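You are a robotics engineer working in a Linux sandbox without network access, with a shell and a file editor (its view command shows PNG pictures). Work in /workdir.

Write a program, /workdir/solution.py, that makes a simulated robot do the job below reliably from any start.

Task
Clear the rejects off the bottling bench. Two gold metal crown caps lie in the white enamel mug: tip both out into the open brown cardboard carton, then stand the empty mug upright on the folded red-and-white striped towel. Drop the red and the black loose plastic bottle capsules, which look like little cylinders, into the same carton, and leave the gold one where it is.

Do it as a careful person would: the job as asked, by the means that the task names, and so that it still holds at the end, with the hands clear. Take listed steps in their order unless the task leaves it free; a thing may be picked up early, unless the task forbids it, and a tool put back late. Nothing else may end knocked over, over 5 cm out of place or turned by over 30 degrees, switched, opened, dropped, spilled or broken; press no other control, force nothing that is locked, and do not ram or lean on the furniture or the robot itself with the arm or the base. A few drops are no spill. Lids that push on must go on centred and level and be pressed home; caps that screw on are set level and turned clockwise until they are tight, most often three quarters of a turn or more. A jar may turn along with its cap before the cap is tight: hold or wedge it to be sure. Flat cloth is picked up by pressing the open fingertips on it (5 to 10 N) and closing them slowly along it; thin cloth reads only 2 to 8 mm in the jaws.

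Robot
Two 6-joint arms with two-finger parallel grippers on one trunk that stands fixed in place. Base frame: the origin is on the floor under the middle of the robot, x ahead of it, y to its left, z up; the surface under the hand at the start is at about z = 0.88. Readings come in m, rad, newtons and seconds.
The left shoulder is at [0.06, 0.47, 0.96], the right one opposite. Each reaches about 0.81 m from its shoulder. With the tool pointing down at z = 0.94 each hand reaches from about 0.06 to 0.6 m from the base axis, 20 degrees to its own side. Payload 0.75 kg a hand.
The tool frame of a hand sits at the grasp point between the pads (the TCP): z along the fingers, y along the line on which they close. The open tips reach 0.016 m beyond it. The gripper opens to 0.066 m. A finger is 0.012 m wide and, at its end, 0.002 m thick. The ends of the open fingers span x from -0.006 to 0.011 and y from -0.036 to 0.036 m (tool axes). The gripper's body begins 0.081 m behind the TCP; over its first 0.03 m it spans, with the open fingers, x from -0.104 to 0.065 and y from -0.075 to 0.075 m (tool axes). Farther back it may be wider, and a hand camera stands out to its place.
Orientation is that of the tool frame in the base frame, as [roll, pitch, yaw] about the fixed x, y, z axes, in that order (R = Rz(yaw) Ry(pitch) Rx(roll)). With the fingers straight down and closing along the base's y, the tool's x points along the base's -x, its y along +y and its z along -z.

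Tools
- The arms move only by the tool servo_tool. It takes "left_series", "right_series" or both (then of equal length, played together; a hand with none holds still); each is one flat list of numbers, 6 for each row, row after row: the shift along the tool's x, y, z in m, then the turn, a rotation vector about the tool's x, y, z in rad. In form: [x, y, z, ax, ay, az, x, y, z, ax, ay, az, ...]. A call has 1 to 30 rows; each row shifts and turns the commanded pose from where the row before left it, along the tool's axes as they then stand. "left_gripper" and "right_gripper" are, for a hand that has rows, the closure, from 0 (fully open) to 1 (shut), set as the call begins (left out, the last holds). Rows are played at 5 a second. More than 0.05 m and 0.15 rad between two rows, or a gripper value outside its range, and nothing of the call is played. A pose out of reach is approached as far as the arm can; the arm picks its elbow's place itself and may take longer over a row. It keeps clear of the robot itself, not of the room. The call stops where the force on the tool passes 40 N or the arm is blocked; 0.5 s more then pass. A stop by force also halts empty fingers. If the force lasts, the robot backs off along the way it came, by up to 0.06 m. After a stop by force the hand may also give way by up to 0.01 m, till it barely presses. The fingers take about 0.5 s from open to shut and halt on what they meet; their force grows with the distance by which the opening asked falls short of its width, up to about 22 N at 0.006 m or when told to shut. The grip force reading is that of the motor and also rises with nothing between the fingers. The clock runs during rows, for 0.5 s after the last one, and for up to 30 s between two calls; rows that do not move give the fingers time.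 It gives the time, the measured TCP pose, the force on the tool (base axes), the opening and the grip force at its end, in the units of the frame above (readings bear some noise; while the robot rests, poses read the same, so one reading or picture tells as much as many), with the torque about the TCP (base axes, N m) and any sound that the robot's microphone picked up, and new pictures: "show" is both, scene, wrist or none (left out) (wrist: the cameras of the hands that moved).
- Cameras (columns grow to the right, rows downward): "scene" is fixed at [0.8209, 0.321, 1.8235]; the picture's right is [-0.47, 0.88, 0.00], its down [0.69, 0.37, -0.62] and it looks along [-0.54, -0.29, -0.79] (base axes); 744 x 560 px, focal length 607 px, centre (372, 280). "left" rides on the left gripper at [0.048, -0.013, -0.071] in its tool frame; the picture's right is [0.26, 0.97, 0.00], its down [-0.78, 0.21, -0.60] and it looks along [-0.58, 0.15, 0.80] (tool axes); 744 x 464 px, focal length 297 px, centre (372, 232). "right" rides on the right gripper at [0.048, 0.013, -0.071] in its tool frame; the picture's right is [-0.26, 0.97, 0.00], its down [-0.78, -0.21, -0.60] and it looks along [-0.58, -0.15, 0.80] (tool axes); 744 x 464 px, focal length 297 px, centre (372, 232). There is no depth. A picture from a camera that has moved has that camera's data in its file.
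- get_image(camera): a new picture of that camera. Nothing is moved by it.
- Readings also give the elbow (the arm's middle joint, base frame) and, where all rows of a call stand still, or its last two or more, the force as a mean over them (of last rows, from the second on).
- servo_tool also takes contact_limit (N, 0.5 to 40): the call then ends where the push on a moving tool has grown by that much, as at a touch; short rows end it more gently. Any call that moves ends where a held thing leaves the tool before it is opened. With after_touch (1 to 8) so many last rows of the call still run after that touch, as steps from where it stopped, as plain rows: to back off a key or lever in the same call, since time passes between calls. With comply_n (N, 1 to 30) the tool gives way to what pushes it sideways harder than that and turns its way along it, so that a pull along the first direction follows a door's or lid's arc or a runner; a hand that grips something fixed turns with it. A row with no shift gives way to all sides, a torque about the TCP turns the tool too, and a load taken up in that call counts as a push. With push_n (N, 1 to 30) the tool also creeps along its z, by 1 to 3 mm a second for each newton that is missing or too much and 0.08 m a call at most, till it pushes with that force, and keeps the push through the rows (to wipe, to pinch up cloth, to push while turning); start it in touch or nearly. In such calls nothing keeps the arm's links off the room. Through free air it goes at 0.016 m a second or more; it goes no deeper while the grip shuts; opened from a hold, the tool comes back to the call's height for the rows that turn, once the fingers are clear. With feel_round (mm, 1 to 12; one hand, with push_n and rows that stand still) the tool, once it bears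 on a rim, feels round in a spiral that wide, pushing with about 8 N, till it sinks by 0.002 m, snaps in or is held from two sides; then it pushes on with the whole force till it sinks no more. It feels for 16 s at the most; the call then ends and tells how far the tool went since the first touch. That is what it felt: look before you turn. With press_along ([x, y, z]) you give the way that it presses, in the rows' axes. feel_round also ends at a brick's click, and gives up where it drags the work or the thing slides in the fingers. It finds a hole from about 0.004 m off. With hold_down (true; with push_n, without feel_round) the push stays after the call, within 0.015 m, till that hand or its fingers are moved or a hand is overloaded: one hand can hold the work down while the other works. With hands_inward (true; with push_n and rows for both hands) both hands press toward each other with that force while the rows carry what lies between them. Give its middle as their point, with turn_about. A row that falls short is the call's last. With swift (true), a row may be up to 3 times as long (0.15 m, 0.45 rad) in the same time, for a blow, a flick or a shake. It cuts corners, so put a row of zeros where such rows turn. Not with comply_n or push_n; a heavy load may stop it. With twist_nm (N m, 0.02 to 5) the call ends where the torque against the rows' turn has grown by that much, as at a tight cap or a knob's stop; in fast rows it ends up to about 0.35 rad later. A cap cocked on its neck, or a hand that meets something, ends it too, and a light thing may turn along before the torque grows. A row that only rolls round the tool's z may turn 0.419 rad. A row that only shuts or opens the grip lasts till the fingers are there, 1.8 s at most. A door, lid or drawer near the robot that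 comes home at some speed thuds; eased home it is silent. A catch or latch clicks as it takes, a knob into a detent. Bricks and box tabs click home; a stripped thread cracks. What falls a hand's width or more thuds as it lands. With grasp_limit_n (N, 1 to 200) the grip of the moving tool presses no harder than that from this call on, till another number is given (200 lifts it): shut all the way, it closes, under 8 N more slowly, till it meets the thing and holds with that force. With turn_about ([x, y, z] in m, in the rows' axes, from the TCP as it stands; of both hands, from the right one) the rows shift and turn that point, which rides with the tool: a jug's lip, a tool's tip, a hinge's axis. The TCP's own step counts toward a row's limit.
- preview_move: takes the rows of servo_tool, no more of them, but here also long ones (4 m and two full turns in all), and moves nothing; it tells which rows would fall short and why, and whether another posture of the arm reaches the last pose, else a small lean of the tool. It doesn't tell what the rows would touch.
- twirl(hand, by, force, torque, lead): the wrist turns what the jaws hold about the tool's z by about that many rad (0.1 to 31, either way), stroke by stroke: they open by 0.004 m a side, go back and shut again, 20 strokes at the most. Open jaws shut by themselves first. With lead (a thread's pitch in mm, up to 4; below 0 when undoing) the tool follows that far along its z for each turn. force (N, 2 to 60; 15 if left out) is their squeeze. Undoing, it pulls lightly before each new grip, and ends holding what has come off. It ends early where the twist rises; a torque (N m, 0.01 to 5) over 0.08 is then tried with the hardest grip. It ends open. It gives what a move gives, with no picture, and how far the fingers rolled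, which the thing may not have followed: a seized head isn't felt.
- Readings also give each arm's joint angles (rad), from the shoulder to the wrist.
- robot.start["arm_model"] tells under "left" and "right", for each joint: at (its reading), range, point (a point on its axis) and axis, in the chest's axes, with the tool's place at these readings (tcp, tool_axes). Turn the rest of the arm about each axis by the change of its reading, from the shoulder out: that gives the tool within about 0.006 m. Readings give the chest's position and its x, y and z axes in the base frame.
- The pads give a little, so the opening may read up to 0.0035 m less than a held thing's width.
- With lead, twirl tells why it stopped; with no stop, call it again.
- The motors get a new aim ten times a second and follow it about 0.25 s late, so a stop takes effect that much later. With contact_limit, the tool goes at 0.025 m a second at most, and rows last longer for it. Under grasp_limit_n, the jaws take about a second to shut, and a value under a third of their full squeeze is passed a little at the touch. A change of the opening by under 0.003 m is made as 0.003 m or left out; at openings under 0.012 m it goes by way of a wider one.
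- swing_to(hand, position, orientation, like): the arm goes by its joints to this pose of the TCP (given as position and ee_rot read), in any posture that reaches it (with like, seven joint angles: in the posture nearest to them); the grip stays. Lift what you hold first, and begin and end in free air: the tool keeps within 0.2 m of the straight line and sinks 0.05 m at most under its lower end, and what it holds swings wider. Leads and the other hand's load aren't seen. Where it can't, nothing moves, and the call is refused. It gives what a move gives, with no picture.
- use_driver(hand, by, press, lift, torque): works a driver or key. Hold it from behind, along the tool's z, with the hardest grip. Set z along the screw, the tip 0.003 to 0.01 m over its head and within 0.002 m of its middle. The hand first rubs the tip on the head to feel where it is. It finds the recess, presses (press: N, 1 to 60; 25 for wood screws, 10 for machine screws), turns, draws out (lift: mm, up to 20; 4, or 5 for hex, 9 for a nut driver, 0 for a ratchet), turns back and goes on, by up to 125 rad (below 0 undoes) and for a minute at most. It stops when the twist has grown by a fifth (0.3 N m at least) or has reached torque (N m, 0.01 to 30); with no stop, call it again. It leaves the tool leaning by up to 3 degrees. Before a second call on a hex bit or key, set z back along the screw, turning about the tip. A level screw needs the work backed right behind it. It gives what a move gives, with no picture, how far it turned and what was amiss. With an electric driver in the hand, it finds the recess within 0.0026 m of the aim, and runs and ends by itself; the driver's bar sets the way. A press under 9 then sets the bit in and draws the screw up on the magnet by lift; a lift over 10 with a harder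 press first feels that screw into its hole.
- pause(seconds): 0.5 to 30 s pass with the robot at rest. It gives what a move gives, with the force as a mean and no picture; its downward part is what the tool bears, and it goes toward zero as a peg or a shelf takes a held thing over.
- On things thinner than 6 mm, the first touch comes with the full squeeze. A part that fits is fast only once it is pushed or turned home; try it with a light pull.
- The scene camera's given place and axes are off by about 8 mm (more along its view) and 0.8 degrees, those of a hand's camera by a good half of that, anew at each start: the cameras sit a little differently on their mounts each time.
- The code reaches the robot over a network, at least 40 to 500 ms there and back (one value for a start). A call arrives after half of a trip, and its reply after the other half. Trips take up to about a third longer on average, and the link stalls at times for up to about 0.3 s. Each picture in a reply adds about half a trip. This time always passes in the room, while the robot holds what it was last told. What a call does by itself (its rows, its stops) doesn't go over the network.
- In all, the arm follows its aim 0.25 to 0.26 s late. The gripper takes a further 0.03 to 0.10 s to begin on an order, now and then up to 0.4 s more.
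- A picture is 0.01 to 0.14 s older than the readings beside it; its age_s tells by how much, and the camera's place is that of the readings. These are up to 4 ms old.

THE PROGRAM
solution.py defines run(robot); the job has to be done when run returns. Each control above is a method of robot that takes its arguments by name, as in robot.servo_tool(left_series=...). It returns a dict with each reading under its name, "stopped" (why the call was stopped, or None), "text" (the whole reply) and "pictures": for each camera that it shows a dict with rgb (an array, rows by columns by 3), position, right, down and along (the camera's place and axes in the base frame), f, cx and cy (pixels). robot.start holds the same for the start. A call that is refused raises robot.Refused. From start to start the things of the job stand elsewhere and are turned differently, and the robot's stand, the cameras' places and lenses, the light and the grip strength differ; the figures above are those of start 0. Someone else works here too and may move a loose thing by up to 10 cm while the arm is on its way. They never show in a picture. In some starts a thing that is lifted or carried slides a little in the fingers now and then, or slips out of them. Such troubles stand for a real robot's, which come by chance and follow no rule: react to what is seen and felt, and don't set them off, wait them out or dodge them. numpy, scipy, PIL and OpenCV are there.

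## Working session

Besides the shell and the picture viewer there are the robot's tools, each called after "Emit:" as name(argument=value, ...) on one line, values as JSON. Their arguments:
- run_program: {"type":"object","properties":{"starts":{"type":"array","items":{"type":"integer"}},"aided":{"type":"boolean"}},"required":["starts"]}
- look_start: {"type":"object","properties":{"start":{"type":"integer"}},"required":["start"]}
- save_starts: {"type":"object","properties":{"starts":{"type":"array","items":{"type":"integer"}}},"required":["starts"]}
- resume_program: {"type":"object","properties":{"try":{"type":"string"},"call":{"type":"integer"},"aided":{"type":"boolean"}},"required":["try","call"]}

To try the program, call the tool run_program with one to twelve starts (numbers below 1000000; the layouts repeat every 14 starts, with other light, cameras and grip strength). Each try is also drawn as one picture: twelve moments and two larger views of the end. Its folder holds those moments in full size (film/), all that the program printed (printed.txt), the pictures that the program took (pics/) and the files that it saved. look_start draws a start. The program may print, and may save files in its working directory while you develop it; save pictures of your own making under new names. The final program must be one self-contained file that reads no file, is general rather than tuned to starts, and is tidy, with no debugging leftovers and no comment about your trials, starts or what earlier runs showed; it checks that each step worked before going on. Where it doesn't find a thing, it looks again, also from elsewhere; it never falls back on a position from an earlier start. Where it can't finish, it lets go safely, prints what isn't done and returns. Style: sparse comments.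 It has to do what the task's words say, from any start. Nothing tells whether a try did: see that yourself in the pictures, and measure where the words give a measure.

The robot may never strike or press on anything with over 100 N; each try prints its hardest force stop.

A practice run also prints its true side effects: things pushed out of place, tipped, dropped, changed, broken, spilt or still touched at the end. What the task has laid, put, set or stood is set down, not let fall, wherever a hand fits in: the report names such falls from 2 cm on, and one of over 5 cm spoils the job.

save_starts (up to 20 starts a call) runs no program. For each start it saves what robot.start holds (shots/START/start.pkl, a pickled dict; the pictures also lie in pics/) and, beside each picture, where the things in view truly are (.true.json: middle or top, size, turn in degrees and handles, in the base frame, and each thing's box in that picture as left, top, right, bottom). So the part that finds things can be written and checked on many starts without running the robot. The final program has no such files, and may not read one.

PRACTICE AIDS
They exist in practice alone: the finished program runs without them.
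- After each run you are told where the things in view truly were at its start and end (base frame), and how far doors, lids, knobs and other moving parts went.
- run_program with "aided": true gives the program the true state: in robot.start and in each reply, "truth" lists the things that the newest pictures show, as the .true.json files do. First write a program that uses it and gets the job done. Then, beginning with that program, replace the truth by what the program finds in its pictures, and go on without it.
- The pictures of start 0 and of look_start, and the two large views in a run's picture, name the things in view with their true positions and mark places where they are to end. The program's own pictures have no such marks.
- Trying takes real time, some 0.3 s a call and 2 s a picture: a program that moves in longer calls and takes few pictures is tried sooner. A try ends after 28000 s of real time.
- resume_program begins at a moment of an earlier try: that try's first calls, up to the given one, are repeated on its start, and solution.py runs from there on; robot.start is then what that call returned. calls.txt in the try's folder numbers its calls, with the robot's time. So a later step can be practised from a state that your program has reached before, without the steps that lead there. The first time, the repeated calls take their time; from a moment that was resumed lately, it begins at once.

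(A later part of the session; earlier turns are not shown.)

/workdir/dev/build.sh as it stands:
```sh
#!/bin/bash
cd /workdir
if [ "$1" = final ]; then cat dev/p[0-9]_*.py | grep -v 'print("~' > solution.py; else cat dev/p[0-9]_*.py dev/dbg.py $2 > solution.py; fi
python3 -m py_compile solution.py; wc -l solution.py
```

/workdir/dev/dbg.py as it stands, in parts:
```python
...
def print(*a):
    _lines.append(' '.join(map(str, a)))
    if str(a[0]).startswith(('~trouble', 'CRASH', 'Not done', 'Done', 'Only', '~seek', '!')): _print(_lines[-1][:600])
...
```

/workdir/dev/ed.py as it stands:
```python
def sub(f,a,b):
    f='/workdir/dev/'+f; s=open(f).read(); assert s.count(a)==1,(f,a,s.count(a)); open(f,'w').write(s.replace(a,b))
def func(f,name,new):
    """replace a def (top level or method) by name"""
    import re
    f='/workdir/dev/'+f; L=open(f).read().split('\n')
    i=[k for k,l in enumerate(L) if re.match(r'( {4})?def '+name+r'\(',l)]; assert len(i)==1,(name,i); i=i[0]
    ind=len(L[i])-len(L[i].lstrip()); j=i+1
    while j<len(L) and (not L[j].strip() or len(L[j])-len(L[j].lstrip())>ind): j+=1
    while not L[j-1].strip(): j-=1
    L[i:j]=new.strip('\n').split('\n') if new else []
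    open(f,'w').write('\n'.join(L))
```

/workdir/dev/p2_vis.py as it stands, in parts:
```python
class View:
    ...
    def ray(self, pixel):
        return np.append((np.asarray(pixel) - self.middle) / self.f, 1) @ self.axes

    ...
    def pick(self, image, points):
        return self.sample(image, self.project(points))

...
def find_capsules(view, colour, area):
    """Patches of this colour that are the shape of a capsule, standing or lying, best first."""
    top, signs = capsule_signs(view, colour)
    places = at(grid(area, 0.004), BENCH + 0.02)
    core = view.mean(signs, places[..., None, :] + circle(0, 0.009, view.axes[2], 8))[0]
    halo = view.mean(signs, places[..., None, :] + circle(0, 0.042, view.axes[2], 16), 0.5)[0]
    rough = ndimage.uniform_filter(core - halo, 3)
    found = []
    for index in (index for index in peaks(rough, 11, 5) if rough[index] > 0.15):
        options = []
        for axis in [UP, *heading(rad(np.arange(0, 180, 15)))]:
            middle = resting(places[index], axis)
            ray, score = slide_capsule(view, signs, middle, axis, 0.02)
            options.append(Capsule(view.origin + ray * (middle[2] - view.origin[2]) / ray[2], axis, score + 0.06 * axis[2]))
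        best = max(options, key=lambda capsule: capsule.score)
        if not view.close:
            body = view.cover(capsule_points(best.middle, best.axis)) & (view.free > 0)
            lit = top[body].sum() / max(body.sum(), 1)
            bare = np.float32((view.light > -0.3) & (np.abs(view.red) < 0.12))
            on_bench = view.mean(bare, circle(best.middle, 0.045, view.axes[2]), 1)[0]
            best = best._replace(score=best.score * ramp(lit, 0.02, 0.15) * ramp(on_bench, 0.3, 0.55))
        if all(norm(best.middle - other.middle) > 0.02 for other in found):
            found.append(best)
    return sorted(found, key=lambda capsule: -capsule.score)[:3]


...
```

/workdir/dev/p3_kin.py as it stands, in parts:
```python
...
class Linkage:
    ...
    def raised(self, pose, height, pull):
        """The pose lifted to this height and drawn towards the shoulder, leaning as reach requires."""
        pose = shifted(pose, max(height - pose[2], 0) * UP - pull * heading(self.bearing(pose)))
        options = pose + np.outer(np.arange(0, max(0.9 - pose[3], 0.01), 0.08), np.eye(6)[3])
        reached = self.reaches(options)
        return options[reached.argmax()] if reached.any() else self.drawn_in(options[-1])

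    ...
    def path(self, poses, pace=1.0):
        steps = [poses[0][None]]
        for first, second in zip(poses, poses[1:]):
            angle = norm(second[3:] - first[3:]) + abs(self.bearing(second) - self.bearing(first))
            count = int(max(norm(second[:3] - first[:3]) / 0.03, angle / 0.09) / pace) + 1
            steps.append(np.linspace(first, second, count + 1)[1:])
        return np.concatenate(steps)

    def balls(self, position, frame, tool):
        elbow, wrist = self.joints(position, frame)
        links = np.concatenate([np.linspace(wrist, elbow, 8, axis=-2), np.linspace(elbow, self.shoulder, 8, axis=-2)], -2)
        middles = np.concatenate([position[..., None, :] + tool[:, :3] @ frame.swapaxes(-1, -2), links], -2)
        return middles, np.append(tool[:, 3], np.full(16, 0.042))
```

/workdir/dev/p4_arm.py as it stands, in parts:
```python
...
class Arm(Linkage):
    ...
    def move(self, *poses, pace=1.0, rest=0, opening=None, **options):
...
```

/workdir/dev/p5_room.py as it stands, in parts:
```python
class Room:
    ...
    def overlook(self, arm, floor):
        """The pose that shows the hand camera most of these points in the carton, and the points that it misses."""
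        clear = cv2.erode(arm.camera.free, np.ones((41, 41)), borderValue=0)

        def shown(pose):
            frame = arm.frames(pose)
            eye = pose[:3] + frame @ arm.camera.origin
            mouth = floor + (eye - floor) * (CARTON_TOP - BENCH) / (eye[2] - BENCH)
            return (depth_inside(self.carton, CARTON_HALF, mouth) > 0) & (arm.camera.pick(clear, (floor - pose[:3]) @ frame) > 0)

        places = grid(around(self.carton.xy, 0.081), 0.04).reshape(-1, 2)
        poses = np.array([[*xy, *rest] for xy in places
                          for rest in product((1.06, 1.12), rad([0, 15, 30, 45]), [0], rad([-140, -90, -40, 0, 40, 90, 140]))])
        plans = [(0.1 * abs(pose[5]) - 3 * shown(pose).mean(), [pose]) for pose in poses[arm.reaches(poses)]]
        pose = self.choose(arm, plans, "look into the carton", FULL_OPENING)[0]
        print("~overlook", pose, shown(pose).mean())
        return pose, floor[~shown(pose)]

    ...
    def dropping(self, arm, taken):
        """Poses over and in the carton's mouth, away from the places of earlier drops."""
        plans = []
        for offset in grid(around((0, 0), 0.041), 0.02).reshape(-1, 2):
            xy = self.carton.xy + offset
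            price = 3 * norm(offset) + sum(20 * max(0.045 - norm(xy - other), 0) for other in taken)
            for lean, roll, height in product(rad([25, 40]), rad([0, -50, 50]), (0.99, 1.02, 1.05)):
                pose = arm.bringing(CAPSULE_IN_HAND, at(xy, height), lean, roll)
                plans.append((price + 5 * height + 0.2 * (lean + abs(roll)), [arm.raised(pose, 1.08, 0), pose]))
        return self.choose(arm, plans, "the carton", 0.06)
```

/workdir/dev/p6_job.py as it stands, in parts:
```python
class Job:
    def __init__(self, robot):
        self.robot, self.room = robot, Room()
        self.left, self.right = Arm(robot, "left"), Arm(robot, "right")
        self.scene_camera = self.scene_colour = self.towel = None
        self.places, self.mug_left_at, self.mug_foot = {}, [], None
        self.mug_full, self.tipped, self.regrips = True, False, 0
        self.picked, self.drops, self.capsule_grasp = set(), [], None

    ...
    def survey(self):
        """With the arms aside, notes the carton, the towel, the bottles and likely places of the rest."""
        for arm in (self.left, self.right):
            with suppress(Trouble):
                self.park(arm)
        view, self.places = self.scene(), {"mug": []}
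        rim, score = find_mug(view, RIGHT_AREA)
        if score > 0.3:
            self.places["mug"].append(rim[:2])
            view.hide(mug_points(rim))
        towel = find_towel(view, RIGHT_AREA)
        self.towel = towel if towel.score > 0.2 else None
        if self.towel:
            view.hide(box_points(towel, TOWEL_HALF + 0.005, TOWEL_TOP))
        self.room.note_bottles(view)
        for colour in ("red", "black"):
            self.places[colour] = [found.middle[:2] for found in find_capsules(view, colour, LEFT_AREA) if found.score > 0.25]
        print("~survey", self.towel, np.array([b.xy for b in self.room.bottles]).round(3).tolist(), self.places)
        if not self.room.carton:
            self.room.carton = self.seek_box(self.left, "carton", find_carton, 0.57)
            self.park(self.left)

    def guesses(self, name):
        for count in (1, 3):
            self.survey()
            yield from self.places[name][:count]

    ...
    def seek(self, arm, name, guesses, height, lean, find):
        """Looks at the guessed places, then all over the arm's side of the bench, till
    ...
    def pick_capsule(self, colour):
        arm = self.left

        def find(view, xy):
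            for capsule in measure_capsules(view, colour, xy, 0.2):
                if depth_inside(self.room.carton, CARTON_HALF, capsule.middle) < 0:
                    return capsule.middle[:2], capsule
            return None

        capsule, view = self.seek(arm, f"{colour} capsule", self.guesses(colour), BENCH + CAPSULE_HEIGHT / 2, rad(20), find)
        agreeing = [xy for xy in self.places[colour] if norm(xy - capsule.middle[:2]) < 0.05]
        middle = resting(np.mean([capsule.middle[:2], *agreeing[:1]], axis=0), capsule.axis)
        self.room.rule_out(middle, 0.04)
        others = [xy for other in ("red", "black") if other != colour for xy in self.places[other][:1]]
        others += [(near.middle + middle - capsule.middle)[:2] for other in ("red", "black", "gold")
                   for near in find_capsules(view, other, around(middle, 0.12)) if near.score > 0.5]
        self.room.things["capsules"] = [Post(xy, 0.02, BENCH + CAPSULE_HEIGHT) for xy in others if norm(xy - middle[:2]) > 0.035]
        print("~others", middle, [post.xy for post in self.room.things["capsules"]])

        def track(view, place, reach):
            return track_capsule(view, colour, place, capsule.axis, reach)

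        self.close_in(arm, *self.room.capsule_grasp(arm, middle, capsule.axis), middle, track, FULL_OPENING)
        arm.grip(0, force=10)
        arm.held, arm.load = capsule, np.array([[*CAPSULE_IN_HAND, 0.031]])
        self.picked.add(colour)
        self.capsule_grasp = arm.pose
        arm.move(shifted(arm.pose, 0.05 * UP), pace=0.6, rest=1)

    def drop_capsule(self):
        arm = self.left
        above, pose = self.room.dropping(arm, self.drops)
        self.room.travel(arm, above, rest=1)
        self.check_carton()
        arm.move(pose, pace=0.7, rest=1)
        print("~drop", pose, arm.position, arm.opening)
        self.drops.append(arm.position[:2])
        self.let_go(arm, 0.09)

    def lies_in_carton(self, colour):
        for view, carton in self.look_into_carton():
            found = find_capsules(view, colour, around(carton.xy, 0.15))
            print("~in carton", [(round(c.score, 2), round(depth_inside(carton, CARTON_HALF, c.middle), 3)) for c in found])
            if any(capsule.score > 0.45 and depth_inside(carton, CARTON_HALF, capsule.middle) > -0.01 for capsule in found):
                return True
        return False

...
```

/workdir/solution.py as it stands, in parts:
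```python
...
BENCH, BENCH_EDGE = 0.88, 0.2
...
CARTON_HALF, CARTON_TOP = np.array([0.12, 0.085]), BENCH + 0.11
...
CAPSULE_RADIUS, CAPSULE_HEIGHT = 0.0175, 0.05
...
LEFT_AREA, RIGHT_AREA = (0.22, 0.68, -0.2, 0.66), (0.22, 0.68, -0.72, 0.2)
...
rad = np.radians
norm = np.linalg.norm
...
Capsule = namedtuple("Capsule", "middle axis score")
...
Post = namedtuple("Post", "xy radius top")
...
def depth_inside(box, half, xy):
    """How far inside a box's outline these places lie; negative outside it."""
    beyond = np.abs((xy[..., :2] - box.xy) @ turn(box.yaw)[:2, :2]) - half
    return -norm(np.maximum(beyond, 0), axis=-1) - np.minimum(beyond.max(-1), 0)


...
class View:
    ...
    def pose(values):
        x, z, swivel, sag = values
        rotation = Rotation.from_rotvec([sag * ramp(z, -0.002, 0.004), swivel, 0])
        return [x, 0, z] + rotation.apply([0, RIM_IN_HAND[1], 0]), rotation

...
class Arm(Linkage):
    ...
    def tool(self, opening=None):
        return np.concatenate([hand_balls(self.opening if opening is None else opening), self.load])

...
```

```bash
cd /workdir; python3 - <<'E'
import sys; sys.path.insert(0,'dev')
from ed import *
sub('p2_vis.py','''            options.append(Capsule(view.origin + ray * (middle[2] - view.origin[2]) / ray[2], axis, score + 0.06 * axis[2]))
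''','''            middle = view.origin + ray * (middle[2] - view.origin[2]) / ray[2]
            options.append(Capsule(middle, axis, score + 0.06 * axis[2]))
''')
sub('p3_kin.py','''        links = np.concatenate([np.linspace(wrist, elbow, 8, axis=-2), np.linspace(elbow, self.shoulder, 8, axis=-2)], -2)
        middles = np.concatenate([position[..., None, :] + tool[:, :3] @ frame.swapaxes(-1, -2), links], -2)
''','''        links = np.linspace(wrist, elbow, 8, axis=-2), np.linspace(elbow, self.shoulder, 8, axis=-2)
        middles = np.concatenate([position[..., None, :] + tool[:, :3] @ frame.swapaxes(-1, -2), *links], -2)
''')
sub('p5_room.py','''            return (depth_inside(self.carton, CARTON_HALF, mouth) > 0) & (arm.camera.pick(clear, (floor - pose[:3]) @ frame) > 0)
''','''            in_picture = arm.camera.pick(clear, (floor - pose[:3]) @ frame) > 0
            return in_picture & (depth_inside(self.carton, CARTON_HALF, mouth) > 0)
''')
sub('p5_room.py','''        poses = np.array([[*xy, *rest] for xy in places
                          for rest in product((1.06, 1.12), rad([0, 15, 30, 45]), [0], rad([-140, -90, -40, 0, 40, 90, 140]))])
''','''        leans, rolls = rad([0, 15, 30, 45]), rad([-140, -90, -40, 0, 40, 90, 140])
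        poses = np.array([[*xy, z, lean, 0, roll] for xy, z, lean, roll in product(places, (1.06, 1.12), leans, rolls)])
''')
sub('p6_job.py','''            self.places[colour] = [found.middle[:2] for found in find_capsules(view, colour, LEFT_AREA) if found.score > 0.25]
''','''            found = find_capsules(view, colour, LEFT_AREA)
            self.places[colour] = [capsule.middle[:2] for capsule in found if capsule.score > 0.25]
''')
sub('p6_job.py','''        capsule, view = self.seek(arm, f"{colour} capsule", self.guesses(colour), BENCH + CAPSULE_HEIGHT / 2, rad(20), find)
''','''        height = BENCH + CAPSULE_HEIGHT / 2
        capsule, view = self.seek(arm, f"{colour} capsule", self.guesses(colour), height, rad(20), find)
''')
sub('p6_job.py','''        self.room.things["capsules"] = [Post(xy, 0.02, BENCH + CAPSULE_HEIGHT) for xy in others if norm(xy - middle[:2]) > 0.035]
''','''        self.room.things["capsules"] = [Post(xy, 0.02, BENCH + CAPSULE_HEIGHT) for xy in others
                                        if norm(xy - middle[:2]) > 0.035]
''')
sub('p6_job.py','''            if any(capsule.score > 0.45 and depth_inside(carton, CARTON_HALF, capsule.middle) > -0.01 for capsule in found):
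''','''            if any(depth_inside(carton, CARTON_HALF, middle) > -0.01 for middle, _, score in found if score > 0.45):
''')
E
dev/build.sh final; awk 'length>120{print FNR": "length}' solution.py; grep -n "print(" solution.py; grep -n "#" solution.py; dev/build.sh dev
```

```text
1377 solution.py
1285:        print("Only one cap is in sight in the carton; the other may lie under it.")
1373:        print("\n".join(f"Not done: {name} ({trouble})." for name, trouble in results if trouble) or "Done.")
23:# Outlines of the bottles as (height, radius).
28:# The robot's base plate (x, y and z limits) and the corners of a shut finger (tool frame).
33:# Where the middles of the mug's rim and of a capsule are held, in the tool frame.
36:# A full mug that has slid farther than this in the fingers is set down and gripped anew.
38:# How far beyond the mug's lip the caps land.
40:# Parts of the bench (x and y limits) that each hand works on, that both reach, and where bottles matter.
1001:    # Looking
1096:    # Handling
1154:    # The mug
1288:    # The capsules
1349:    # The whole job
1438 solution.py
```

Emit:
run_program(starts=[405,300,1000,1001,1002,1003,1004,1005])

```text
start 405: the program ran to its end; ended at 197 s after 108 calls; force stops 0; side effects: none; picture: runs/024_start405/film.png
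truly, at the start (base frame, m): enamel mug middle [0.4, -0.082, 0.92], turned -90.0 degrees; empty waste carton middle [0.434, 0.136, 0.935], turned 91.0 degrees; crown cap middle [0.4, -0.05, 0.887], turned -90.0 degrees; crown cap middle [0.4, -0.084, 0.887], turned -90.0 degrees; folded tea towel middle [0.343, -0.386, 0.888], turned 37.0 degrees; shrink capsule middle [0.4, 0.363, 0.905], turned -53.0 degrees; shrink capsule middle [0.37, 0.486, 0.905], turned -49.0 degrees; corked bottle middle [0.575, 0.333, 1.03], turned -90.0 degrees; shrink capsule middle [0.59, 0.503, 0.905], turned -90.0 degrees; corked bottle middle [0.59, 0.663, 1.03], turned -90.0 degrees; wooden box lid middle [0.59, -0.417, 0.885], turned -90.0 degrees
truly, at the end (base frame, m): enamel mug middle [0.335, -0.389, 0.937], turned -140.0 degrees; empty waste carton middle [0.434, 0.136, 0.935], turned 91.0 degrees; crown cap middle [0.421, 0.152, 0.887], turned -111.0 degrees; crown cap middle [0.43, 0.113, 0.887], turned -152.0 degrees; folded tea towel middle [0.343, -0.386, 0.888], turned 37.0 degrees; shrink capsule middle [0.435, 0.126, 0.916], turned -69.0 degrees; shrink capsule middle [0.425, 0.203, 0.902], turned -140.0 degrees; corked bottle middle [0.59, 0.663, 1.03], turned -90.0 degrees; shrink capsule middle [0.59, 0.503, 0.905], turned -90.0 degrees; wooden box lid middle [0.58, -0.727, 0.905], turned -89.0 degrees; corked bottle middle [0.575, 0.333, 1.03], turned -90.0 degrees; wooden box lid middle [0.58, -0.727, 0.895], turned -91.0 degrees; wooden box lid middle [0.58, -0.727, 0.885], turned -89.0 degrees; stoppers drawer middle [0.445, -0.59, 0.745], slid to 0.0 (shut 0.0, open 0.315); wooden box lid middle [0.59, -0.417, 0.885], turned -90.0 degrees
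truly, parts that move: stoppers drawer slides from 0 (shut) to 315 (open) mm: 0 at the start, 0 to 0 on the way, 0 at the end; sprung label roller slides from 0 (shut) to 22 (open) mm: -0 at the start, -0 to -0 on the way, -0 at the end; labeller roller arm turns from 0 (shut) to 52 (open) degrees: 0 at the start, 0 to 0 on the way, 0 at the end; bottle labeller crank turns from 0 (shut) to 360 (open) degrees: 0 at the start, 0 to 0 on the way, 0 at the end; corks drawer slides from 0 (shut) to 315 (open) mm: 0 at the start, 0 to 0 on the way, 0 at the end; labeller turntable turns from 0 (shut) to 360 (open) degrees: 0 at the start, 0 to 0 on the way, 0 at the end
Done.

start 300: the program ran to its end; ended at 167 s after 99 calls; force stops 0; side effects: none; picture: runs/024_start300/film.png
truly, at the start (base frame, m): enamel mug middle [0.458, -0.115, 0.92], turned -90.0 degrees; empty waste carton middle [0.372, 0.158, 0.935], turned 135.0 degrees; crown cap middle [0.458, -0.083, 0.887], turned -90.0 degrees; crown cap middle [0.458, -0.117, 0.887], turned -90.0 degrees; folded tea towel middle [0.399, -0.411, 0.888], turned -44.0 degrees; shrink capsule middle [0.421, 0.415, 0.905], turned -143.0 degrees; shrink capsule middle [0.473, 0.349, 0.905], turned -104.0 degrees; corked bottle middle [0.633, 0.3, 1.03], turned -90.0 degrees; corked bottle middle [0.648, 0.63, 1.03], turned -90.0 degrees; shrink capsule middle [0.648, 0.47, 0.905], turned -90.0 degrees; wooden box lid middle [0.648, -0.45, 0.885], turned -90.0 degrees
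truly, at the end (base frame, m): enamel mug middle [0.397, -0.418, 0.937], turned -144.0 degrees; empty waste carton middle [0.372, 0.158, 0.935], turned 135.0 degrees; crown cap middle [0.31, 0.12, 0.899], turned -159.0 degrees; crown cap middle [0.481, 0.139, 0.887], turned -111.0 degrees; folded tea towel middle [0.399, -0.411, 0.888], turned -44.0 degrees; shrink capsule middle [0.317, 0.15, 0.902], turned 57.0 degrees; shrink capsule middle [0.375, 0.22, 0.902], turned -34.0 degrees; corked bottle middle [0.648, 0.63, 1.03], turned -90.0 degrees; stoppers drawer middle [0.445, -0.59, 0.745], slid to 0.0 (shut 0.0, open 0.315)
truly, parts that move: stoppers drawer slides from 0 (shut) to 315 (open) mm: 0 at the start, 0 to 0 on the way, 0 at the end; bottle labeller crank turns from 0 (shut) to 360 (open) degrees: 0 at the start, 0 to 0 on the way, 0 at the end; sprung label roller slides from 0 (shut) to 22 (open) mm: -0 at the start, -0 to -0 on the way, -0 at the end; labeller roller arm turns from 0 (shut) to 52 (open) degrees: 0 at the start, 0 to 0 on the way, 0 at the end; labeller turntable turns from 0 (shut) to 360 (open) degrees: 0 at the start, 0 to 0 on the way, 0 at the end
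Done.

start 1000: the program ran to its end; ended at 208 s after 109 calls; force stops 0; side effects: none; picture: runs/024_start1000/film.png
truly, at the start (base frame, m): enamel mug middle [0.458, -0.115, 0.92], turned -90.0 degrees; empty waste carton middle [0.372, 0.158, 0.935], turned 135.0 degrees; crown cap middle [0.458, -0.083, 0.887], turned -90.0 degrees; folded tea towel middle [0.399, -0.411, 0.888], turned -44.0 degrees; shrink capsule middle [0.421, 0.415, 0.905], turned -143.0 degrees; shrink capsule middle [0.473, 0.349, 0.905], turned -104.0 degrees; corked bottle middle [0.633, 0.3, 1.03], turned -90.0 degrees; corked bottle middle [0.648, 0.63, 1.03], turned -90.0 degrees; shrink capsule middle [0.648, 0.47, 0.905], turned -90.0 degrees; wooden box lid middle [0.648, -0.45, 0.885], turned -90.0 degrees
truly, at the end (base frame, m): enamel mug middle [0.388, -0.42, 0.937], turned -143.0 degrees; empty waste carton middle [0.372, 0.158, 0.935], turned 135.0 degrees; crown cap middle [0.346, 0.121, 0.892], turned -125.0 degrees; crown cap middle [0.365, 0.134, 0.887], turned 34.0 degrees; folded tea towel middle [0.399, -0.411, 0.888], turned -44.0 degrees; shrink capsule middle [0.344, 0.19, 0.902], turned -152.0 degrees; shrink capsule middle [0.343, 0.192, 0.945], turned -87.0 degrees; corked bottle middle [0.648, 0.63, 1.03], turned -90.0 degrees; stoppers drawer middle [0.445, -0.59, 0.745], slid to 0.0 (shut 0.0, open 0.315)
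truly, parts that move: stoppers drawer slides from 0 (shut) to 315 (open) mm: 0 at the start, 0 to 0 on the way, 0 at the end; bottle labeller crank turns from 0 (shut) to 360 (open) degrees: 0 at the start, 0 to 0 on the way, 0 at the end; sprung label roller slides from 0 (shut) to 22 (open) mm: -0 at the start, -0 to -0 on the way, -0 at the end; labeller roller arm turns from 0 (shut) to 52 (open) degrees: 0 at the start, 0 to 0 on the way, 0 at the end; labeller turntable turns from 0 (shut) to 360 (open) degrees: 0 at the start, 0 to 0 on the way, 0 at the end
Only one cap is in sight in the carton; the other may lie under it.
Done.

start 1001: the program ran to its end; ended at 209 s after 108 calls; force stops 0; side effects: none; picture: runs/024_start1001/film.png
truly, at the start (base frame, m): enamel mug middle [0.349, -0.165, 0.92], turned -90.0 degrees; empty waste carton middle [0.329, 0.086, 0.935], turned 80.0 degrees; crown cap middle [0.349, -0.133, 0.887], turned -90.0 degrees; folded tea towel middle [0.341, -0.502, 0.888], turned -66.0 degrees; shrink capsule middle [0.338, 0.419, 0.905], turned -95.0 degrees; shrink capsule middle [0.387, 0.309, 0.905], turned 158.0 degrees; corked bottle middle [0.539, 0.58, 1.03], turned -90.0 degrees; shrink capsule middle [0.539, 0.42, 0.905], turned -90.0 degrees; corked bottle middle [0.524, 0.25, 1.03], turned -90.0 degrees; wooden box lid middle [0.539, -0.5, 0.885], turned -90.0 degrees; new cork middle [0.531, 0.685, 0.908], turned -34.0 degrees; juice bottle middle [0.539, -0.17, 0.995], turned -90.0 degrees; new cork middle [0.587, 0.685, 0.908], turned 125.0 degrees
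truly, at the end (base frame, m): enamel mug middle [0.325, -0.51, 0.937], turned -170.0 degrees; empty waste carton middle [0.329, 0.086, 0.935], turned 80.0 degrees; crown cap middle [0.351, 0.066, 0.887], turned 1.0 degrees; crown cap middle [0.298, 0.097, 0.887], turned 82.0 degrees; folded tea towel middle [0.341, -0.502, 0.888], turned -66.0 degrees; shrink capsule middle [0.39, 0.105, 0.902], turned -25.0 degrees; shrink capsule middle [0.312, 0.156, 0.902], turned 42.0 degrees; corked bottle middle [0.539, 0.58, 1.03], turned -90.0 degrees; wooden box lid middle [0.539, -0.5, 0.885], turned -90.0 degrees; cork tray middle [0.559, 0.73, 0.891], turned -90.0 degrees; wooden box lid middle [0.529, -0.81, 0.905], turned -89.0 degrees; wooden box lid middle [0.529, -0.81, 0.895], turned -91.0 degrees; house wine bottle middle [0.529, 0.88, 1.03], turned -90.0 degrees; wooden box lid middle [0.529, -0.81, 0.885], turned -89.0 degrees; stoppers drawer middle [0.445, -0.64, 0.745], slid to 0.0 (shut 0.0, open 0.315); corked bottle middle [0.524, 0.25, 1.03], turned -90.0 degrees
truly, parts that move: stoppers drawer slides from 0 (shut) to 315 (open) mm: 0 at the start, 0 to 0 on the way, 0 at the end; corks drawer slides from 0 (shut) to 315 (open) mm: 0 at the start, 0 to 0 on the way, 0 at the end; sprung label roller slides from 0 (shut) to 22 (open) mm: -0 at the start, -0 to -0 on the way, -0 at the end
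Done.

start 1002: the program ran to its end; ended at 206 s after 116 calls; force stops 0; side effects: none; picture: runs/024_start1002/film.png
truly, at the start (base frame, m): enamel mug middle [0.4, -0.242, 0.92], turned -90.0 degrees; empty waste carton middle [0.361, 0.012, 0.935], turned 95.0 degrees; crown cap middle [0.4, -0.21, 0.887], turned -90.0 degrees; crown cap middle [0.4, -0.244, 0.887], turned -90.0 degrees; folded tea towel middle [0.366, -0.46, 0.888], turned 60.0 degrees; shrink capsule middle [0.445, 0.197, 0.905], turned 171.0 degrees; shrink capsule middle [0.367, 0.238, 0.905], turned 99.0 degrees; corked bottle middle [0.59, 0.503, 1.03], turned -90.0 degrees; new cork middle [0.582, 0.608, 0.908], turned -34.0 degrees; shrink capsule middle [0.59, 0.343, 0.905], turned -90.0 degrees; juice bottle middle [0.59, -0.247, 0.995], turned -90.0 degrees; wooden box lid middle [0.59, -0.577, 0.885], turned -90.0 degrees; new cork middle [0.582, 0.653, 0.908], turned -87.0 degrees; corked bottle middle [0.575, 0.173, 1.03], turned -90.0 degrees; new cork middle [0.582, 0.698, 0.908], turned -140.0 degrees; new cork middle [0.638, 0.608, 0.908], turned 125.0 degrees
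truly, at the end (base frame, m): enamel mug middle [0.353, -0.459, 0.937], turned -147.0 degrees; empty waste carton middle [0.361, 0.012, 0.935], turned 95.0 degrees; crown cap middle [0.403, 0.015, 0.887], turned -70.0 degrees; crown cap middle [0.313, -0.014, 0.887], turned -69.0 degrees; folded tea towel middle [0.366, -0.46, 0.888], turned 60.0 degrees; shrink capsule middle [0.351, 0.002, 0.909], turned 175.0 degrees; shrink capsule middle [0.354, 0.05, 0.909], turned 84.0 degrees; wooden box lid middle [0.59, -0.577, 0.885], turned -90.0 degrees; stoppers drawer middle [0.445, -0.64, 0.745], slid to 0.0 (shut 0.0, open 0.315)
truly, parts that move: stoppers drawer slides from 0 (shut) to 315 (open) mm: 0 at the start, 0 to 0 on the way, 0 at the end; ribbon drawer slides from 0 (shut) to 315 (open) mm: 0 at the start, 0 to 0 on the way, 0 at the end; sprung label roller slides from 0 (shut) to 22 (open) mm: -0 at the start, -0 to -0 on the way, -0 at the end; labeller roller arm turns from 0 (shut) to 52 (open) degrees: 0 at the start, 0 to 0 on the way, 0 at the end; labeller turntable turns from 0 (shut) to 360 (open) degrees: 0 at the start, 0 to 0 on the way, 0 at the end
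Done.

start 1003: the program ran to its end; ended at 233 s after 107 calls; force stops 0; side effects: none; picture: runs/024_start1003/film.png
truly, at the start (base frame, m): enamel mug middle [0.45, -0.271, 0.92], turned -90.0 degrees; empty waste carton middle [0.428, -0.042, 0.935], turned 83.0 degrees; crown cap middle [0.45, -0.273, 0.887], turned -90.0 degrees; folded tea towel middle [0.452, -0.556, 0.888], turned 140.0 degrees; shrink capsule middle [0.475, 0.28, 0.905], turned -34.0 degrees; shrink capsule middle [0.535, 0.266, 0.905], turned -78.0 degrees; corked bottle middle [0.64, 0.474, 1.03], turned -90.0 degrees; new cork middle [0.632, 0.579, 0.908], turned -34.0 degrees; juice bottle middle [0.64, -0.276, 0.995], turned -90.0 degrees; new cork middle [0.632, 0.624, 0.908], turned -87.0 degrees; shrink capsule middle [0.64, 0.314, 0.905], turned -90.0 degrees
truly, at the end (base frame, m): enamel mug middle [0.44, -0.546, 0.937], turned -155.0 degrees; empty waste carton middle [0.428, -0.042, 0.935], turned 83.0 degrees; crown cap middle [0.392, -0.045, 0.887], turned -105.0 degrees; crown cap middle [0.368, -0.061, 0.891], turned -40.0 degrees; folded tea towel middle [0.452, -0.556, 0.888], turned 140.0 degrees; shrink capsule middle [0.428, -0.036, 0.909], turned -62.0 degrees; shrink capsule middle [0.432, 0.041, 0.902], turned -156.0 degrees; corked bottle middle [0.64, 0.474, 1.03], turned -90.0 degrees
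truly, parts that move: cloths drawer slides from 0 (shut) to 315 (open) mm: 0 at the start, 0 to 0 on the way, 0 at the end; ribbon drawer slides from 0 (shut) to 315 (open) mm: 0 at the start, 0 to 0 on the way, 0 at the end; sprung label roller slides from 0 (shut) to 22 (open) mm: -0 at the start, -0 to -0 on the way, -0 at the end; labeller roller arm turns from 0 (shut) to 52 (open) degrees: 0 at the start, 0 to 0 on the way, 0 at the end; labeller turntable turns from 0 (shut) to 360 (open) degrees: 0 at the start, 0 to 0 on the way, 0 at the end
Done.

start 1004: the program ran to its end; ended at 192 s after 114 calls; force stops 0; side effects: none; picture: runs/024_start1004/film.png
truly, at the start (base frame, m): enamel mug middle [0.37, -0.215, 0.92], turned -90.0 degrees; empty waste carton middle [0.364, -0.02, 0.935], turned 179.0 degrees; crown cap middle [0.37, -0.183, 0.887], turned -90.0 degrees; crown cap middle [0.37, -0.217, 0.887], turned -90.0 degrees; folded tea towel middle [0.343, -0.542, 0.888], turned 15.0 degrees; shrink capsule middle [0.424, 0.24, 0.905], turned -24.0 degrees; shrink capsule middle [0.342, 0.35, 0.905], turned -96.0 degrees; corked bottle middle [0.56, 0.53, 1.03], turned -90.0 degrees; shrink capsule middle [0.56, 0.37, 0.905], turned -90.0 degrees; wooden box lid middle [0.56, -0.55, 0.885], turned -90.0 degrees; new cork middle [0.552, 0.635, 0.908], turned -34.0 degrees; corked bottle middle [0.545, 0.2, 1.03], turned -90.0 degrees; juice bottle middle [0.56, -0.22, 0.995], turned -90.0 degrees; new cork middle [0.552, 0.68, 0.908], turned -87.0 degrees; new cork middle [0.608, 0.635, 0.908], turned 125.0 degrees; new cork middle [0.552, 0.725, 0.908], turned -140.0 degrees
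truly, at the end (base frame, m): enamel mug middle [0.333, -0.54, 0.937], turned -167.0 degrees; empty waste carton middle [0.364, -0.02, 0.935], turned 179.0 degrees; crown cap middle [0.384, -0.048, 0.887], turned -137.0 degrees; crown cap middle [0.344, -0.078, 0.887], turned 101.0 degrees; folded tea towel middle [0.343, -0.542, 0.888], turned 15.0 degrees; shrink capsule middle [0.343, 0.014, 0.902], turned 32.0 degrees; shrink capsule middle [0.268, -0.016, 0.902], turned 5.0 degrees; corked bottle middle [0.56, 0.53, 1.03], turned -90.0 degrees; new cork middle [0.552, 0.68, 0.908], turned -87.0 degrees; wooden box lid middle [0.56, -0.55, 0.885], turned -90.0 degrees; cork tray middle [0.58, 0.68, 0.891], turned -90.0 degrees; shrink capsule middle [0.56, 0.37, 0.905], turned -90.0 degrees; stoppers drawer middle [0.445, -0.69, 0.745], slid to 0.0 (shut 0.0, open 0.315)
truly, parts that move: stoppers drawer slides from 0 (shut) to 315 (open) mm: 0 at the start, 0 to 0 on the way, 0 at the end; ribbon drawer slides from 0 (shut) to 315 (open) mm: 0 at the start, 0 to 0 on the way, 0 at the end; sprung label roller slides from 0 (shut) to 22 (open) mm: -0 at the start, -0 to -0 on the way, -0 at the end; labeller roller arm turns from 0 (shut) to 52 (open) degrees: 0 at the start, 0 to 0 on the way, 0 at the end
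Done.

start 1005: the program ran to its end; ended at 176 s after 106 calls; force stops 0; side effects: none; picture: runs/024_start1005/film.png
truly, at the start (base frame, m): enamel mug middle [0.4, -0.152, 0.92], turned -90.0 degrees; empty waste carton middle [0.375, 0.12, 0.935], turned -62.0 degrees; crown cap middle [0.4, -0.12, 0.887], turned -90.0 degrees; folded tea towel middle [0.41, -0.389, 0.888], turned -91.0 degrees; shrink capsule middle [0.451, 0.34, 0.905], turned 156.0 degrees; shrink capsule middle [0.382, 0.44, 0.905], turned -75.0 degrees; corked bottle middle [0.59, 0.593, 1.03], turned -90.0 degrees; corked bottle middle [0.575, 0.263, 1.03], turned -90.0 degrees; shrink capsule middle [0.59, 0.433, 0.905], turned -90.0 degrees; wooden box lid middle [0.59, -0.487, 0.885], turned -90.0 degrees; new cork middle [0.582, 0.698, 0.908], turned -34.0 degrees
truly, at the end (base frame, m): enamel mug middle [0.404, -0.404, 0.937], turned -140.0 degrees; empty waste carton middle [0.375, 0.12, 0.935], turned -62.0 degrees; crown cap middle [0.332, 0.086, 0.887], turned -180.0 degrees; crown cap middle [0.365, 0.126, 0.887], turned -175.0 degrees; folded tea towel middle [0.41, -0.389, 0.888], turned -91.0 degrees; shrink capsule middle [0.404, 0.076, 0.902], turned -159.0 degrees; shrink capsule middle [0.328, 0.194, 0.902], turned -147.0 degrees; corked bottle middle [0.59, 0.593, 1.03], turned -90.0 degrees; wooden box lid middle [0.59, -0.487, 0.885], turned -90.0 degrees; shrink capsule middle [0.59, 0.433, 0.905], turned -90.0 degrees; stoppers drawer middle [0.445, -0.59, 0.745], slid to 0.0 (shut 0.0, open 0.315); wooden box lid middle [0.58, -0.797, 0.905], turned -89.0 degrees
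truly, parts that move: stoppers drawer slides from 0 (shut) to 315 (open) mm: 0 at the start, 0 to 0 on the way, 0 at the end; ribbon drawer slides from 0 (shut) to 315 (open) mm: 0 at the start, 0 to 0 on the way, 0 at the end; sprung label roller slides from 0 (shut) to 22 (open) mm: -0 at the start, -0 to -0 on the way, -0 at the end; labeller roller arm turns from 0 (shut) to 52 (open) degrees: 0 at the start, 0 to 0 on the way, 0 at the end; labeller turntable turns from 0 (shut) to 360 (open) degrees: 0 at the start, 0 to 0 on the way, 0 at the end
Done.
```

View /workdir/runs/024_start1000/film.png

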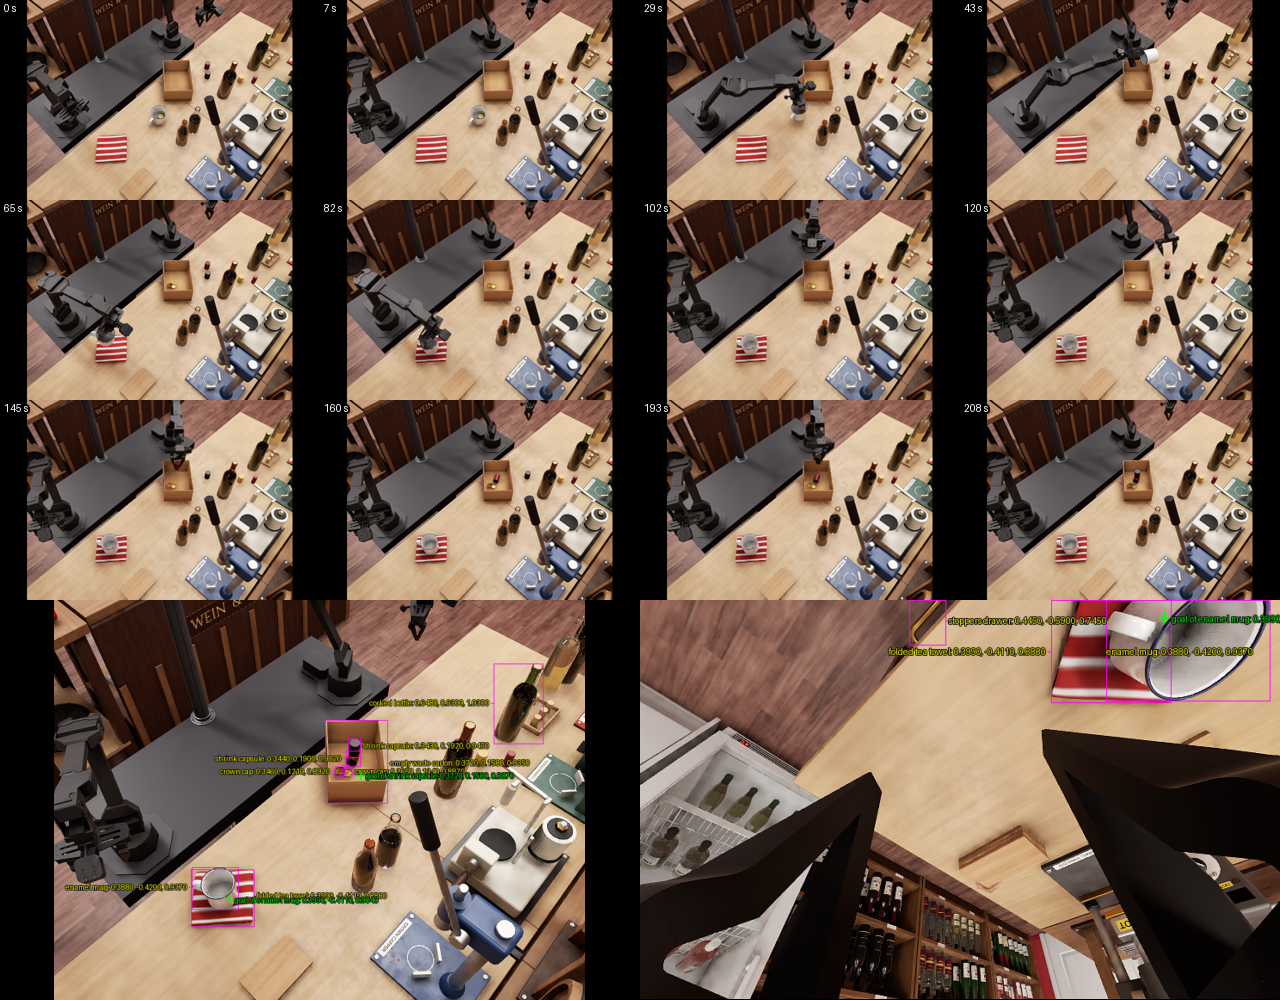

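```bash
cd /workdir; cat dev/margins.py | head -40; python3 dev/margins.py 'runs/024*' | cut -c1-220; grep -E "~drop|~in carton|~caps" runs/024_start1000/log.txt | cut -c1-200
```

```text
import re,glob,sys,numpy as np,collections
num=lambda l:[float(x) for x in re.findall(r'-?\d+\.?\d*(?:e-?\d+)?',l)]
R=collections.defaultdict(list)
for f in sorted(f for p in sys.argv[1:] for f in glob.glob(p+'/log.txt')):
    s=f.split('start')[1][:-8]
    for l in open(f):
        if l[0]!='~': continue
        k=l.split()[0]; v=num(l)
        if k=='~mug' and len(v)==8: R['mug score>.4'].append((v[3],s)); R['mug share>.55'].append((v[4],s))
        if k=='~mug' and len(v)==7: R['mug track>.45'].append((v[3],s))
        if k=='~held': R['held>.45'].append((v[6],s))
        if k in('~red','~black') and v[-1]>0.6: R[k+' rough>.45'].append((v[6],s)); R[k+' share>.75'].append((v[-1],s))
        if k=='~track': R['track score>.35'].append((v[6],s)); R['track share>.55'].append((v[7],s))
        if k=='~in' and v: R['in carton>.45'].append((v[0],s))
        if k=='~caps': R['caps>.7'].append((v[0],s))
        if k=='~carton': R['carton>.4'].append((v[-1],s))
        if k=='~handle': R['gold'].append((v[-1] if v[-1]>0.005 else 9,s)); R['-nogold'].append((-v[-1] if v[-1]<0.02 else 0,s))
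        if k=='~towel' and l.count('Box')==2: R['over towel>.1'].append((v[3],s))
        if k=='~towel' and l.count('Box')==1 and v[3]>0: R['on towel>.06'].append((v[3],s)); R['on towel depth>.036'].append((v[4],s))
for k,v in R.items():
    best={}
    for x,s in v: best[s]=min(best.get(s,9),x)
    o=sorted((round(x,3),s) for s,x in best.items()); print(k,len(o),' '.join(f'{x}({s})' for x,s in o[:6]),'med',o[len(o)//2][0])
carton>.4 8 0.67(405) 0.676(1002) 0.708(300) 0.736(1005) 0.744(1004) 0.746(1003) med 0.744
mug score>.4 8 0.65(405) 0.74(1004) 0.75(1005) 0.75(300) 0.78(1003) 0.81(1001) med 0.78
mug share>.55 8 0.81(405) 0.95(1002) 0.97(1001) 0.97(1005) 0.97(300) 0.99(1000) med 0.97
gold 8 0.039(405) 0.043(1005) 0.097(1001) 0.116(1000) 0.158(300) 0.173(1002) med 0.158
-nogold 8 0(1000) 0(1001) 0(1002) 0(1003) 0(1004) 0(1005) med 0
mug track>.45 8 0.91(405) 0.94(300) 0.96(1002) 0.96(1005) 0.97(1000) 0.97(1004) med 0.97
held>.45 8 0.69(300) 0.77(1005) 0.79(405) 0.82(1000) 0.84(1004) 0.85(1002) med 0.84
over towel>.1 8 0.229(1005) 0.295(1004) 0.324(1001) 0.448(405) 0.465(1000) 0.62(300) med 0.465
on towel>.06 8 0.122(1005) 0.182(300) 0.194(1002) 0.212(1000) 0.219(1003) 0.245(1001) med 0.219
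on towel depth>.036 8 0.063(1003) 0.069(300) 0.07(405) 0.071(1005) 0.072(1001) 0.073(1002) med 0.072
caps>.7 8 0.38(1000) 0.92(1005) 0.92(300) 0.95(1002) 0.95(1004) 0.95(405) med 0.95
~red rough>.45 8 0.87(1005) 0.9(405) 0.91(1000) 0.91(1002) 0.92(300) 0.94(1001) med 0.92
~red share>.75 8 0.95(1003) 0.99(1005) 1.0(1000) 1.0(1001) 1.0(1002) 1.0(1004) med 1.0
track score>.35 8 0.68(1005) 0.74(405) 0.76(300) 0.77(1003) 0.81(1000) 0.81(1001) med 0.81
track share>.55 8 0.82(1003) 0.82(300) 0.85(1004) 0.86(1001) 0.88(1000) 0.89(1002) med 0.88
in carton>.45 8 0.62(1003) 0.72(1004) 0.74(1001) 0.76(1005) 0.78(300) 0.78(405) med 0.78
~black rough>.45 8 0.62(1005) 0.8(405) 0.84(1002) 0.84(300) 0.89(1000) 0.9(1003) med 0.89
~black share>.75 8 1.0(1000) 1.0(1001) 1.0(1002) 1.0(1003) 1.0(1004) 1.0(1005) med 1.0
~caps [0.95, 0.64, 0.47, 0.45]
~caps [0.38, 0.35, 0.34, 0.33]
~drop [0.369 0.157 0.997 0.436 0.    0.   ] [0.374 0.155 0.998] 0.0319
~in carton [(0.91, 0.065), (0.22, -0.032)]
~drop [0.349 0.197 0.997 0.436 0.    0.   ] [0.349 0.196 0.999] 0.0323
~in carton [(0.86, 0.057), (0.65, -0.022), (0.42, -0.029)]
```

```bash
cd /workdir; python3 - <<'E'
import sys; sys.path.insert(0,'dev')
from ed import *
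sub('p6_job.py','''            if any(depth_inside(carton, CARTON_HALF, middle) > -0.01 for middle, _, score in found if score > 0.45):
                return True
''','''            for middle, _, score in found:
                if score > 0.45 and depth_inside(carton, CARTON_HALF, middle) > -0.01:
                    self.dropped.append(middle[:2])
                    return True
''')
sub('p6_job.py','''        self.drops.append(arm.position[:2])
''','')
sub('p6_job.py','self.picked, self.drops, self.capsule_grasp','self.picked, self.dropped, self.capsule_grasp')
sub('p6_job.py','self.room.dropping(arm, self.drops)','self.room.dropping(arm, self.dropped)')
sub('p5_room.py','away from the places of earlier drops','away from the places already taken')
E
tail -n 60 dev/f1.py dev/f2.py dev/f3.py
```

```text
==> dev/f1.py <==


# ---- fault injection: slips
import os
_pick_mug, _pick_capsule = Job.pick_mug, Job.pick_capsule
_count = {}
def once(key):
    _count[key] = _count.get(key, 0) + 1
    return _count[key] == 1
_move0 = Arm.move
def _slipping(self, *poses, **kw):
    if self.held and poses and poses[-1][2] > self.pose[2] + 0.03 and abs(self.pose[2] - self.picked_at[2]) < 0.002 and once(self.side):
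        _move0(self, shifted(self.pose, (0.02 if self.side == 'right' else 0.03) * UP), rest=1)
        _move0(self, rest=3, opening=0.05)
        _move0(self, poses[-1], rest=1)
        _move0(self, rest=5, opening=0)
        print('!slip', self.side, self.opening)
        return
    return _move0(self, *poses, **kw)
Arm.move = _slipping

==> dev/f2.py <==


# ---- fault injection: stale places (as if the thing was moved after it was seen)
_rng = np.random.default_rng()
_count = {}
def once(key):
    _count[key] = _count.get(key, 0) + 1
    return _count[key] == 1
def jump():
    return heading(_rng.uniform(0, 6.28))[:2] * _rng.uniform(0.05, 0.1)
_guesses = Job.guesses
def _g(self, name):
    for xy in _guesses(self, name):
        if once('g' + name):
            d = jump(); print('!stale guess', name, d); xy = xy + d
        yield xy
Job.guesses = _g
_pm = Job.pick_mug
def _p(self, mug):
    if once('pm'):
        d = jump(); print('!stale mug', d); mug = mug._replace(rim=mug.rim + at(d, 0))
    return _pm(self, mug)
Job.pick_mug = _p
_sm = Job.stand_mug
def _s(self, mug):
    if once('sm'):
        d = jump(); print('!stale towel', d); self.towel = self.towel._replace(xy=self.towel.xy + d)
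    return _sm(self, mug)
Job.stand_mug = _s
_tm = Job.tip_mug
def _t(self, mug):
    if once('tm'):
        d = jump(); print('!stale carton', d); self.room.carton = self.room.carton._replace(xy=self.room.carton.xy + d)
    return _tm(self, mug)
Job.tip_mug = _t
_seek = Job.seek
def _k(self, arm, name, *a):
    thing, view = _seek(self, arm, name, *a)
    if name == 'red capsule' and once('k'):
        d = jump(); print('!stale red', d); thing = thing._replace(middle=thing.middle + at(d, 0))
    return thing, view
Job.seek = _k

==> dev/f3.py <==


# ---- fault injection: blind scene camera for one thing each, and a stale towel
_count = {}
def once(key):
    _count[key] = _count.get(key, 0) + 1
    return _count[key] == 1
def _blind(f, empty):
    return lambda view, *a: f(view, *a) if view.close else empty
_init = Job.__init__
def _i(self, robot):
    global find_mug, find_towel, find_carton, find_capsules
    _init(self, robot)
    m = [t for t in robot.start['truth'] if t['name'] == 'enamel mug'][0]['centre']
    mode = {-0.082: 'stale', -0.271: 'towel', -0.215: 'carton', -0.152: 'things'}.get(round(m[1], 3), 'stale')
    print('!mode', mode)
    if mode == 'towel': find_towel = _blind(find_towel, Box(np.zeros(2), 0, 0))
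    if mode == 'carton': find_carton = _blind(find_carton, Box(np.zeros(2), 0, 0))
    if mode == 'things': find_mug, find_capsules = _blind(find_mug, (None, 0)), _blind(find_capsules, [])
    if mode == 'stale':
        _sm = Job.stand_mug
        def _s(self, mug):
            if once('sm'): self.towel = self.towel._replace(xy=self.towel.xy + [-0.084, 0.039])
            return _sm(self, mug)
        Job.stand_mug = _s
Job.__init__ = _i
```

```bash
cd /workdir; sed -i 's/def _s(self, mug):/def _s(self):/; s/return _sm(self, mug)/return _sm(self)/' dev/f2.py dev/f3.py
cat > dev/f5.py <<'E'


# ---- fault injection: capsules slip out tilted, so that they end lying
_count = {}
def once(key):
    _count[key] = _count.get(key, 0) + 1
    return _count[key] == 1
_pc = Job.pick_capsule
def _p(self, colour):
    _pc(self, colour)
    if once(colour):
        arm = self.left
        pose = arm.pose.copy(); pose[2] += 0.02
        pose[3] += 0.65 if pose[3] < 0.35 else -0.7
        arm.move(pose, rest=2)
        arm.move(rest=4, opening=0.06)
        arm.move(arm.raised(arm.pose, arm.pose[2] + 0.05, 0), rest=4, opening=0)
        print('!slip', colour, arm.opening)
Job.pick_capsule = _p
E
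dev/build.sh dev dev/f5.py
```

```text
1458 solution.py
```

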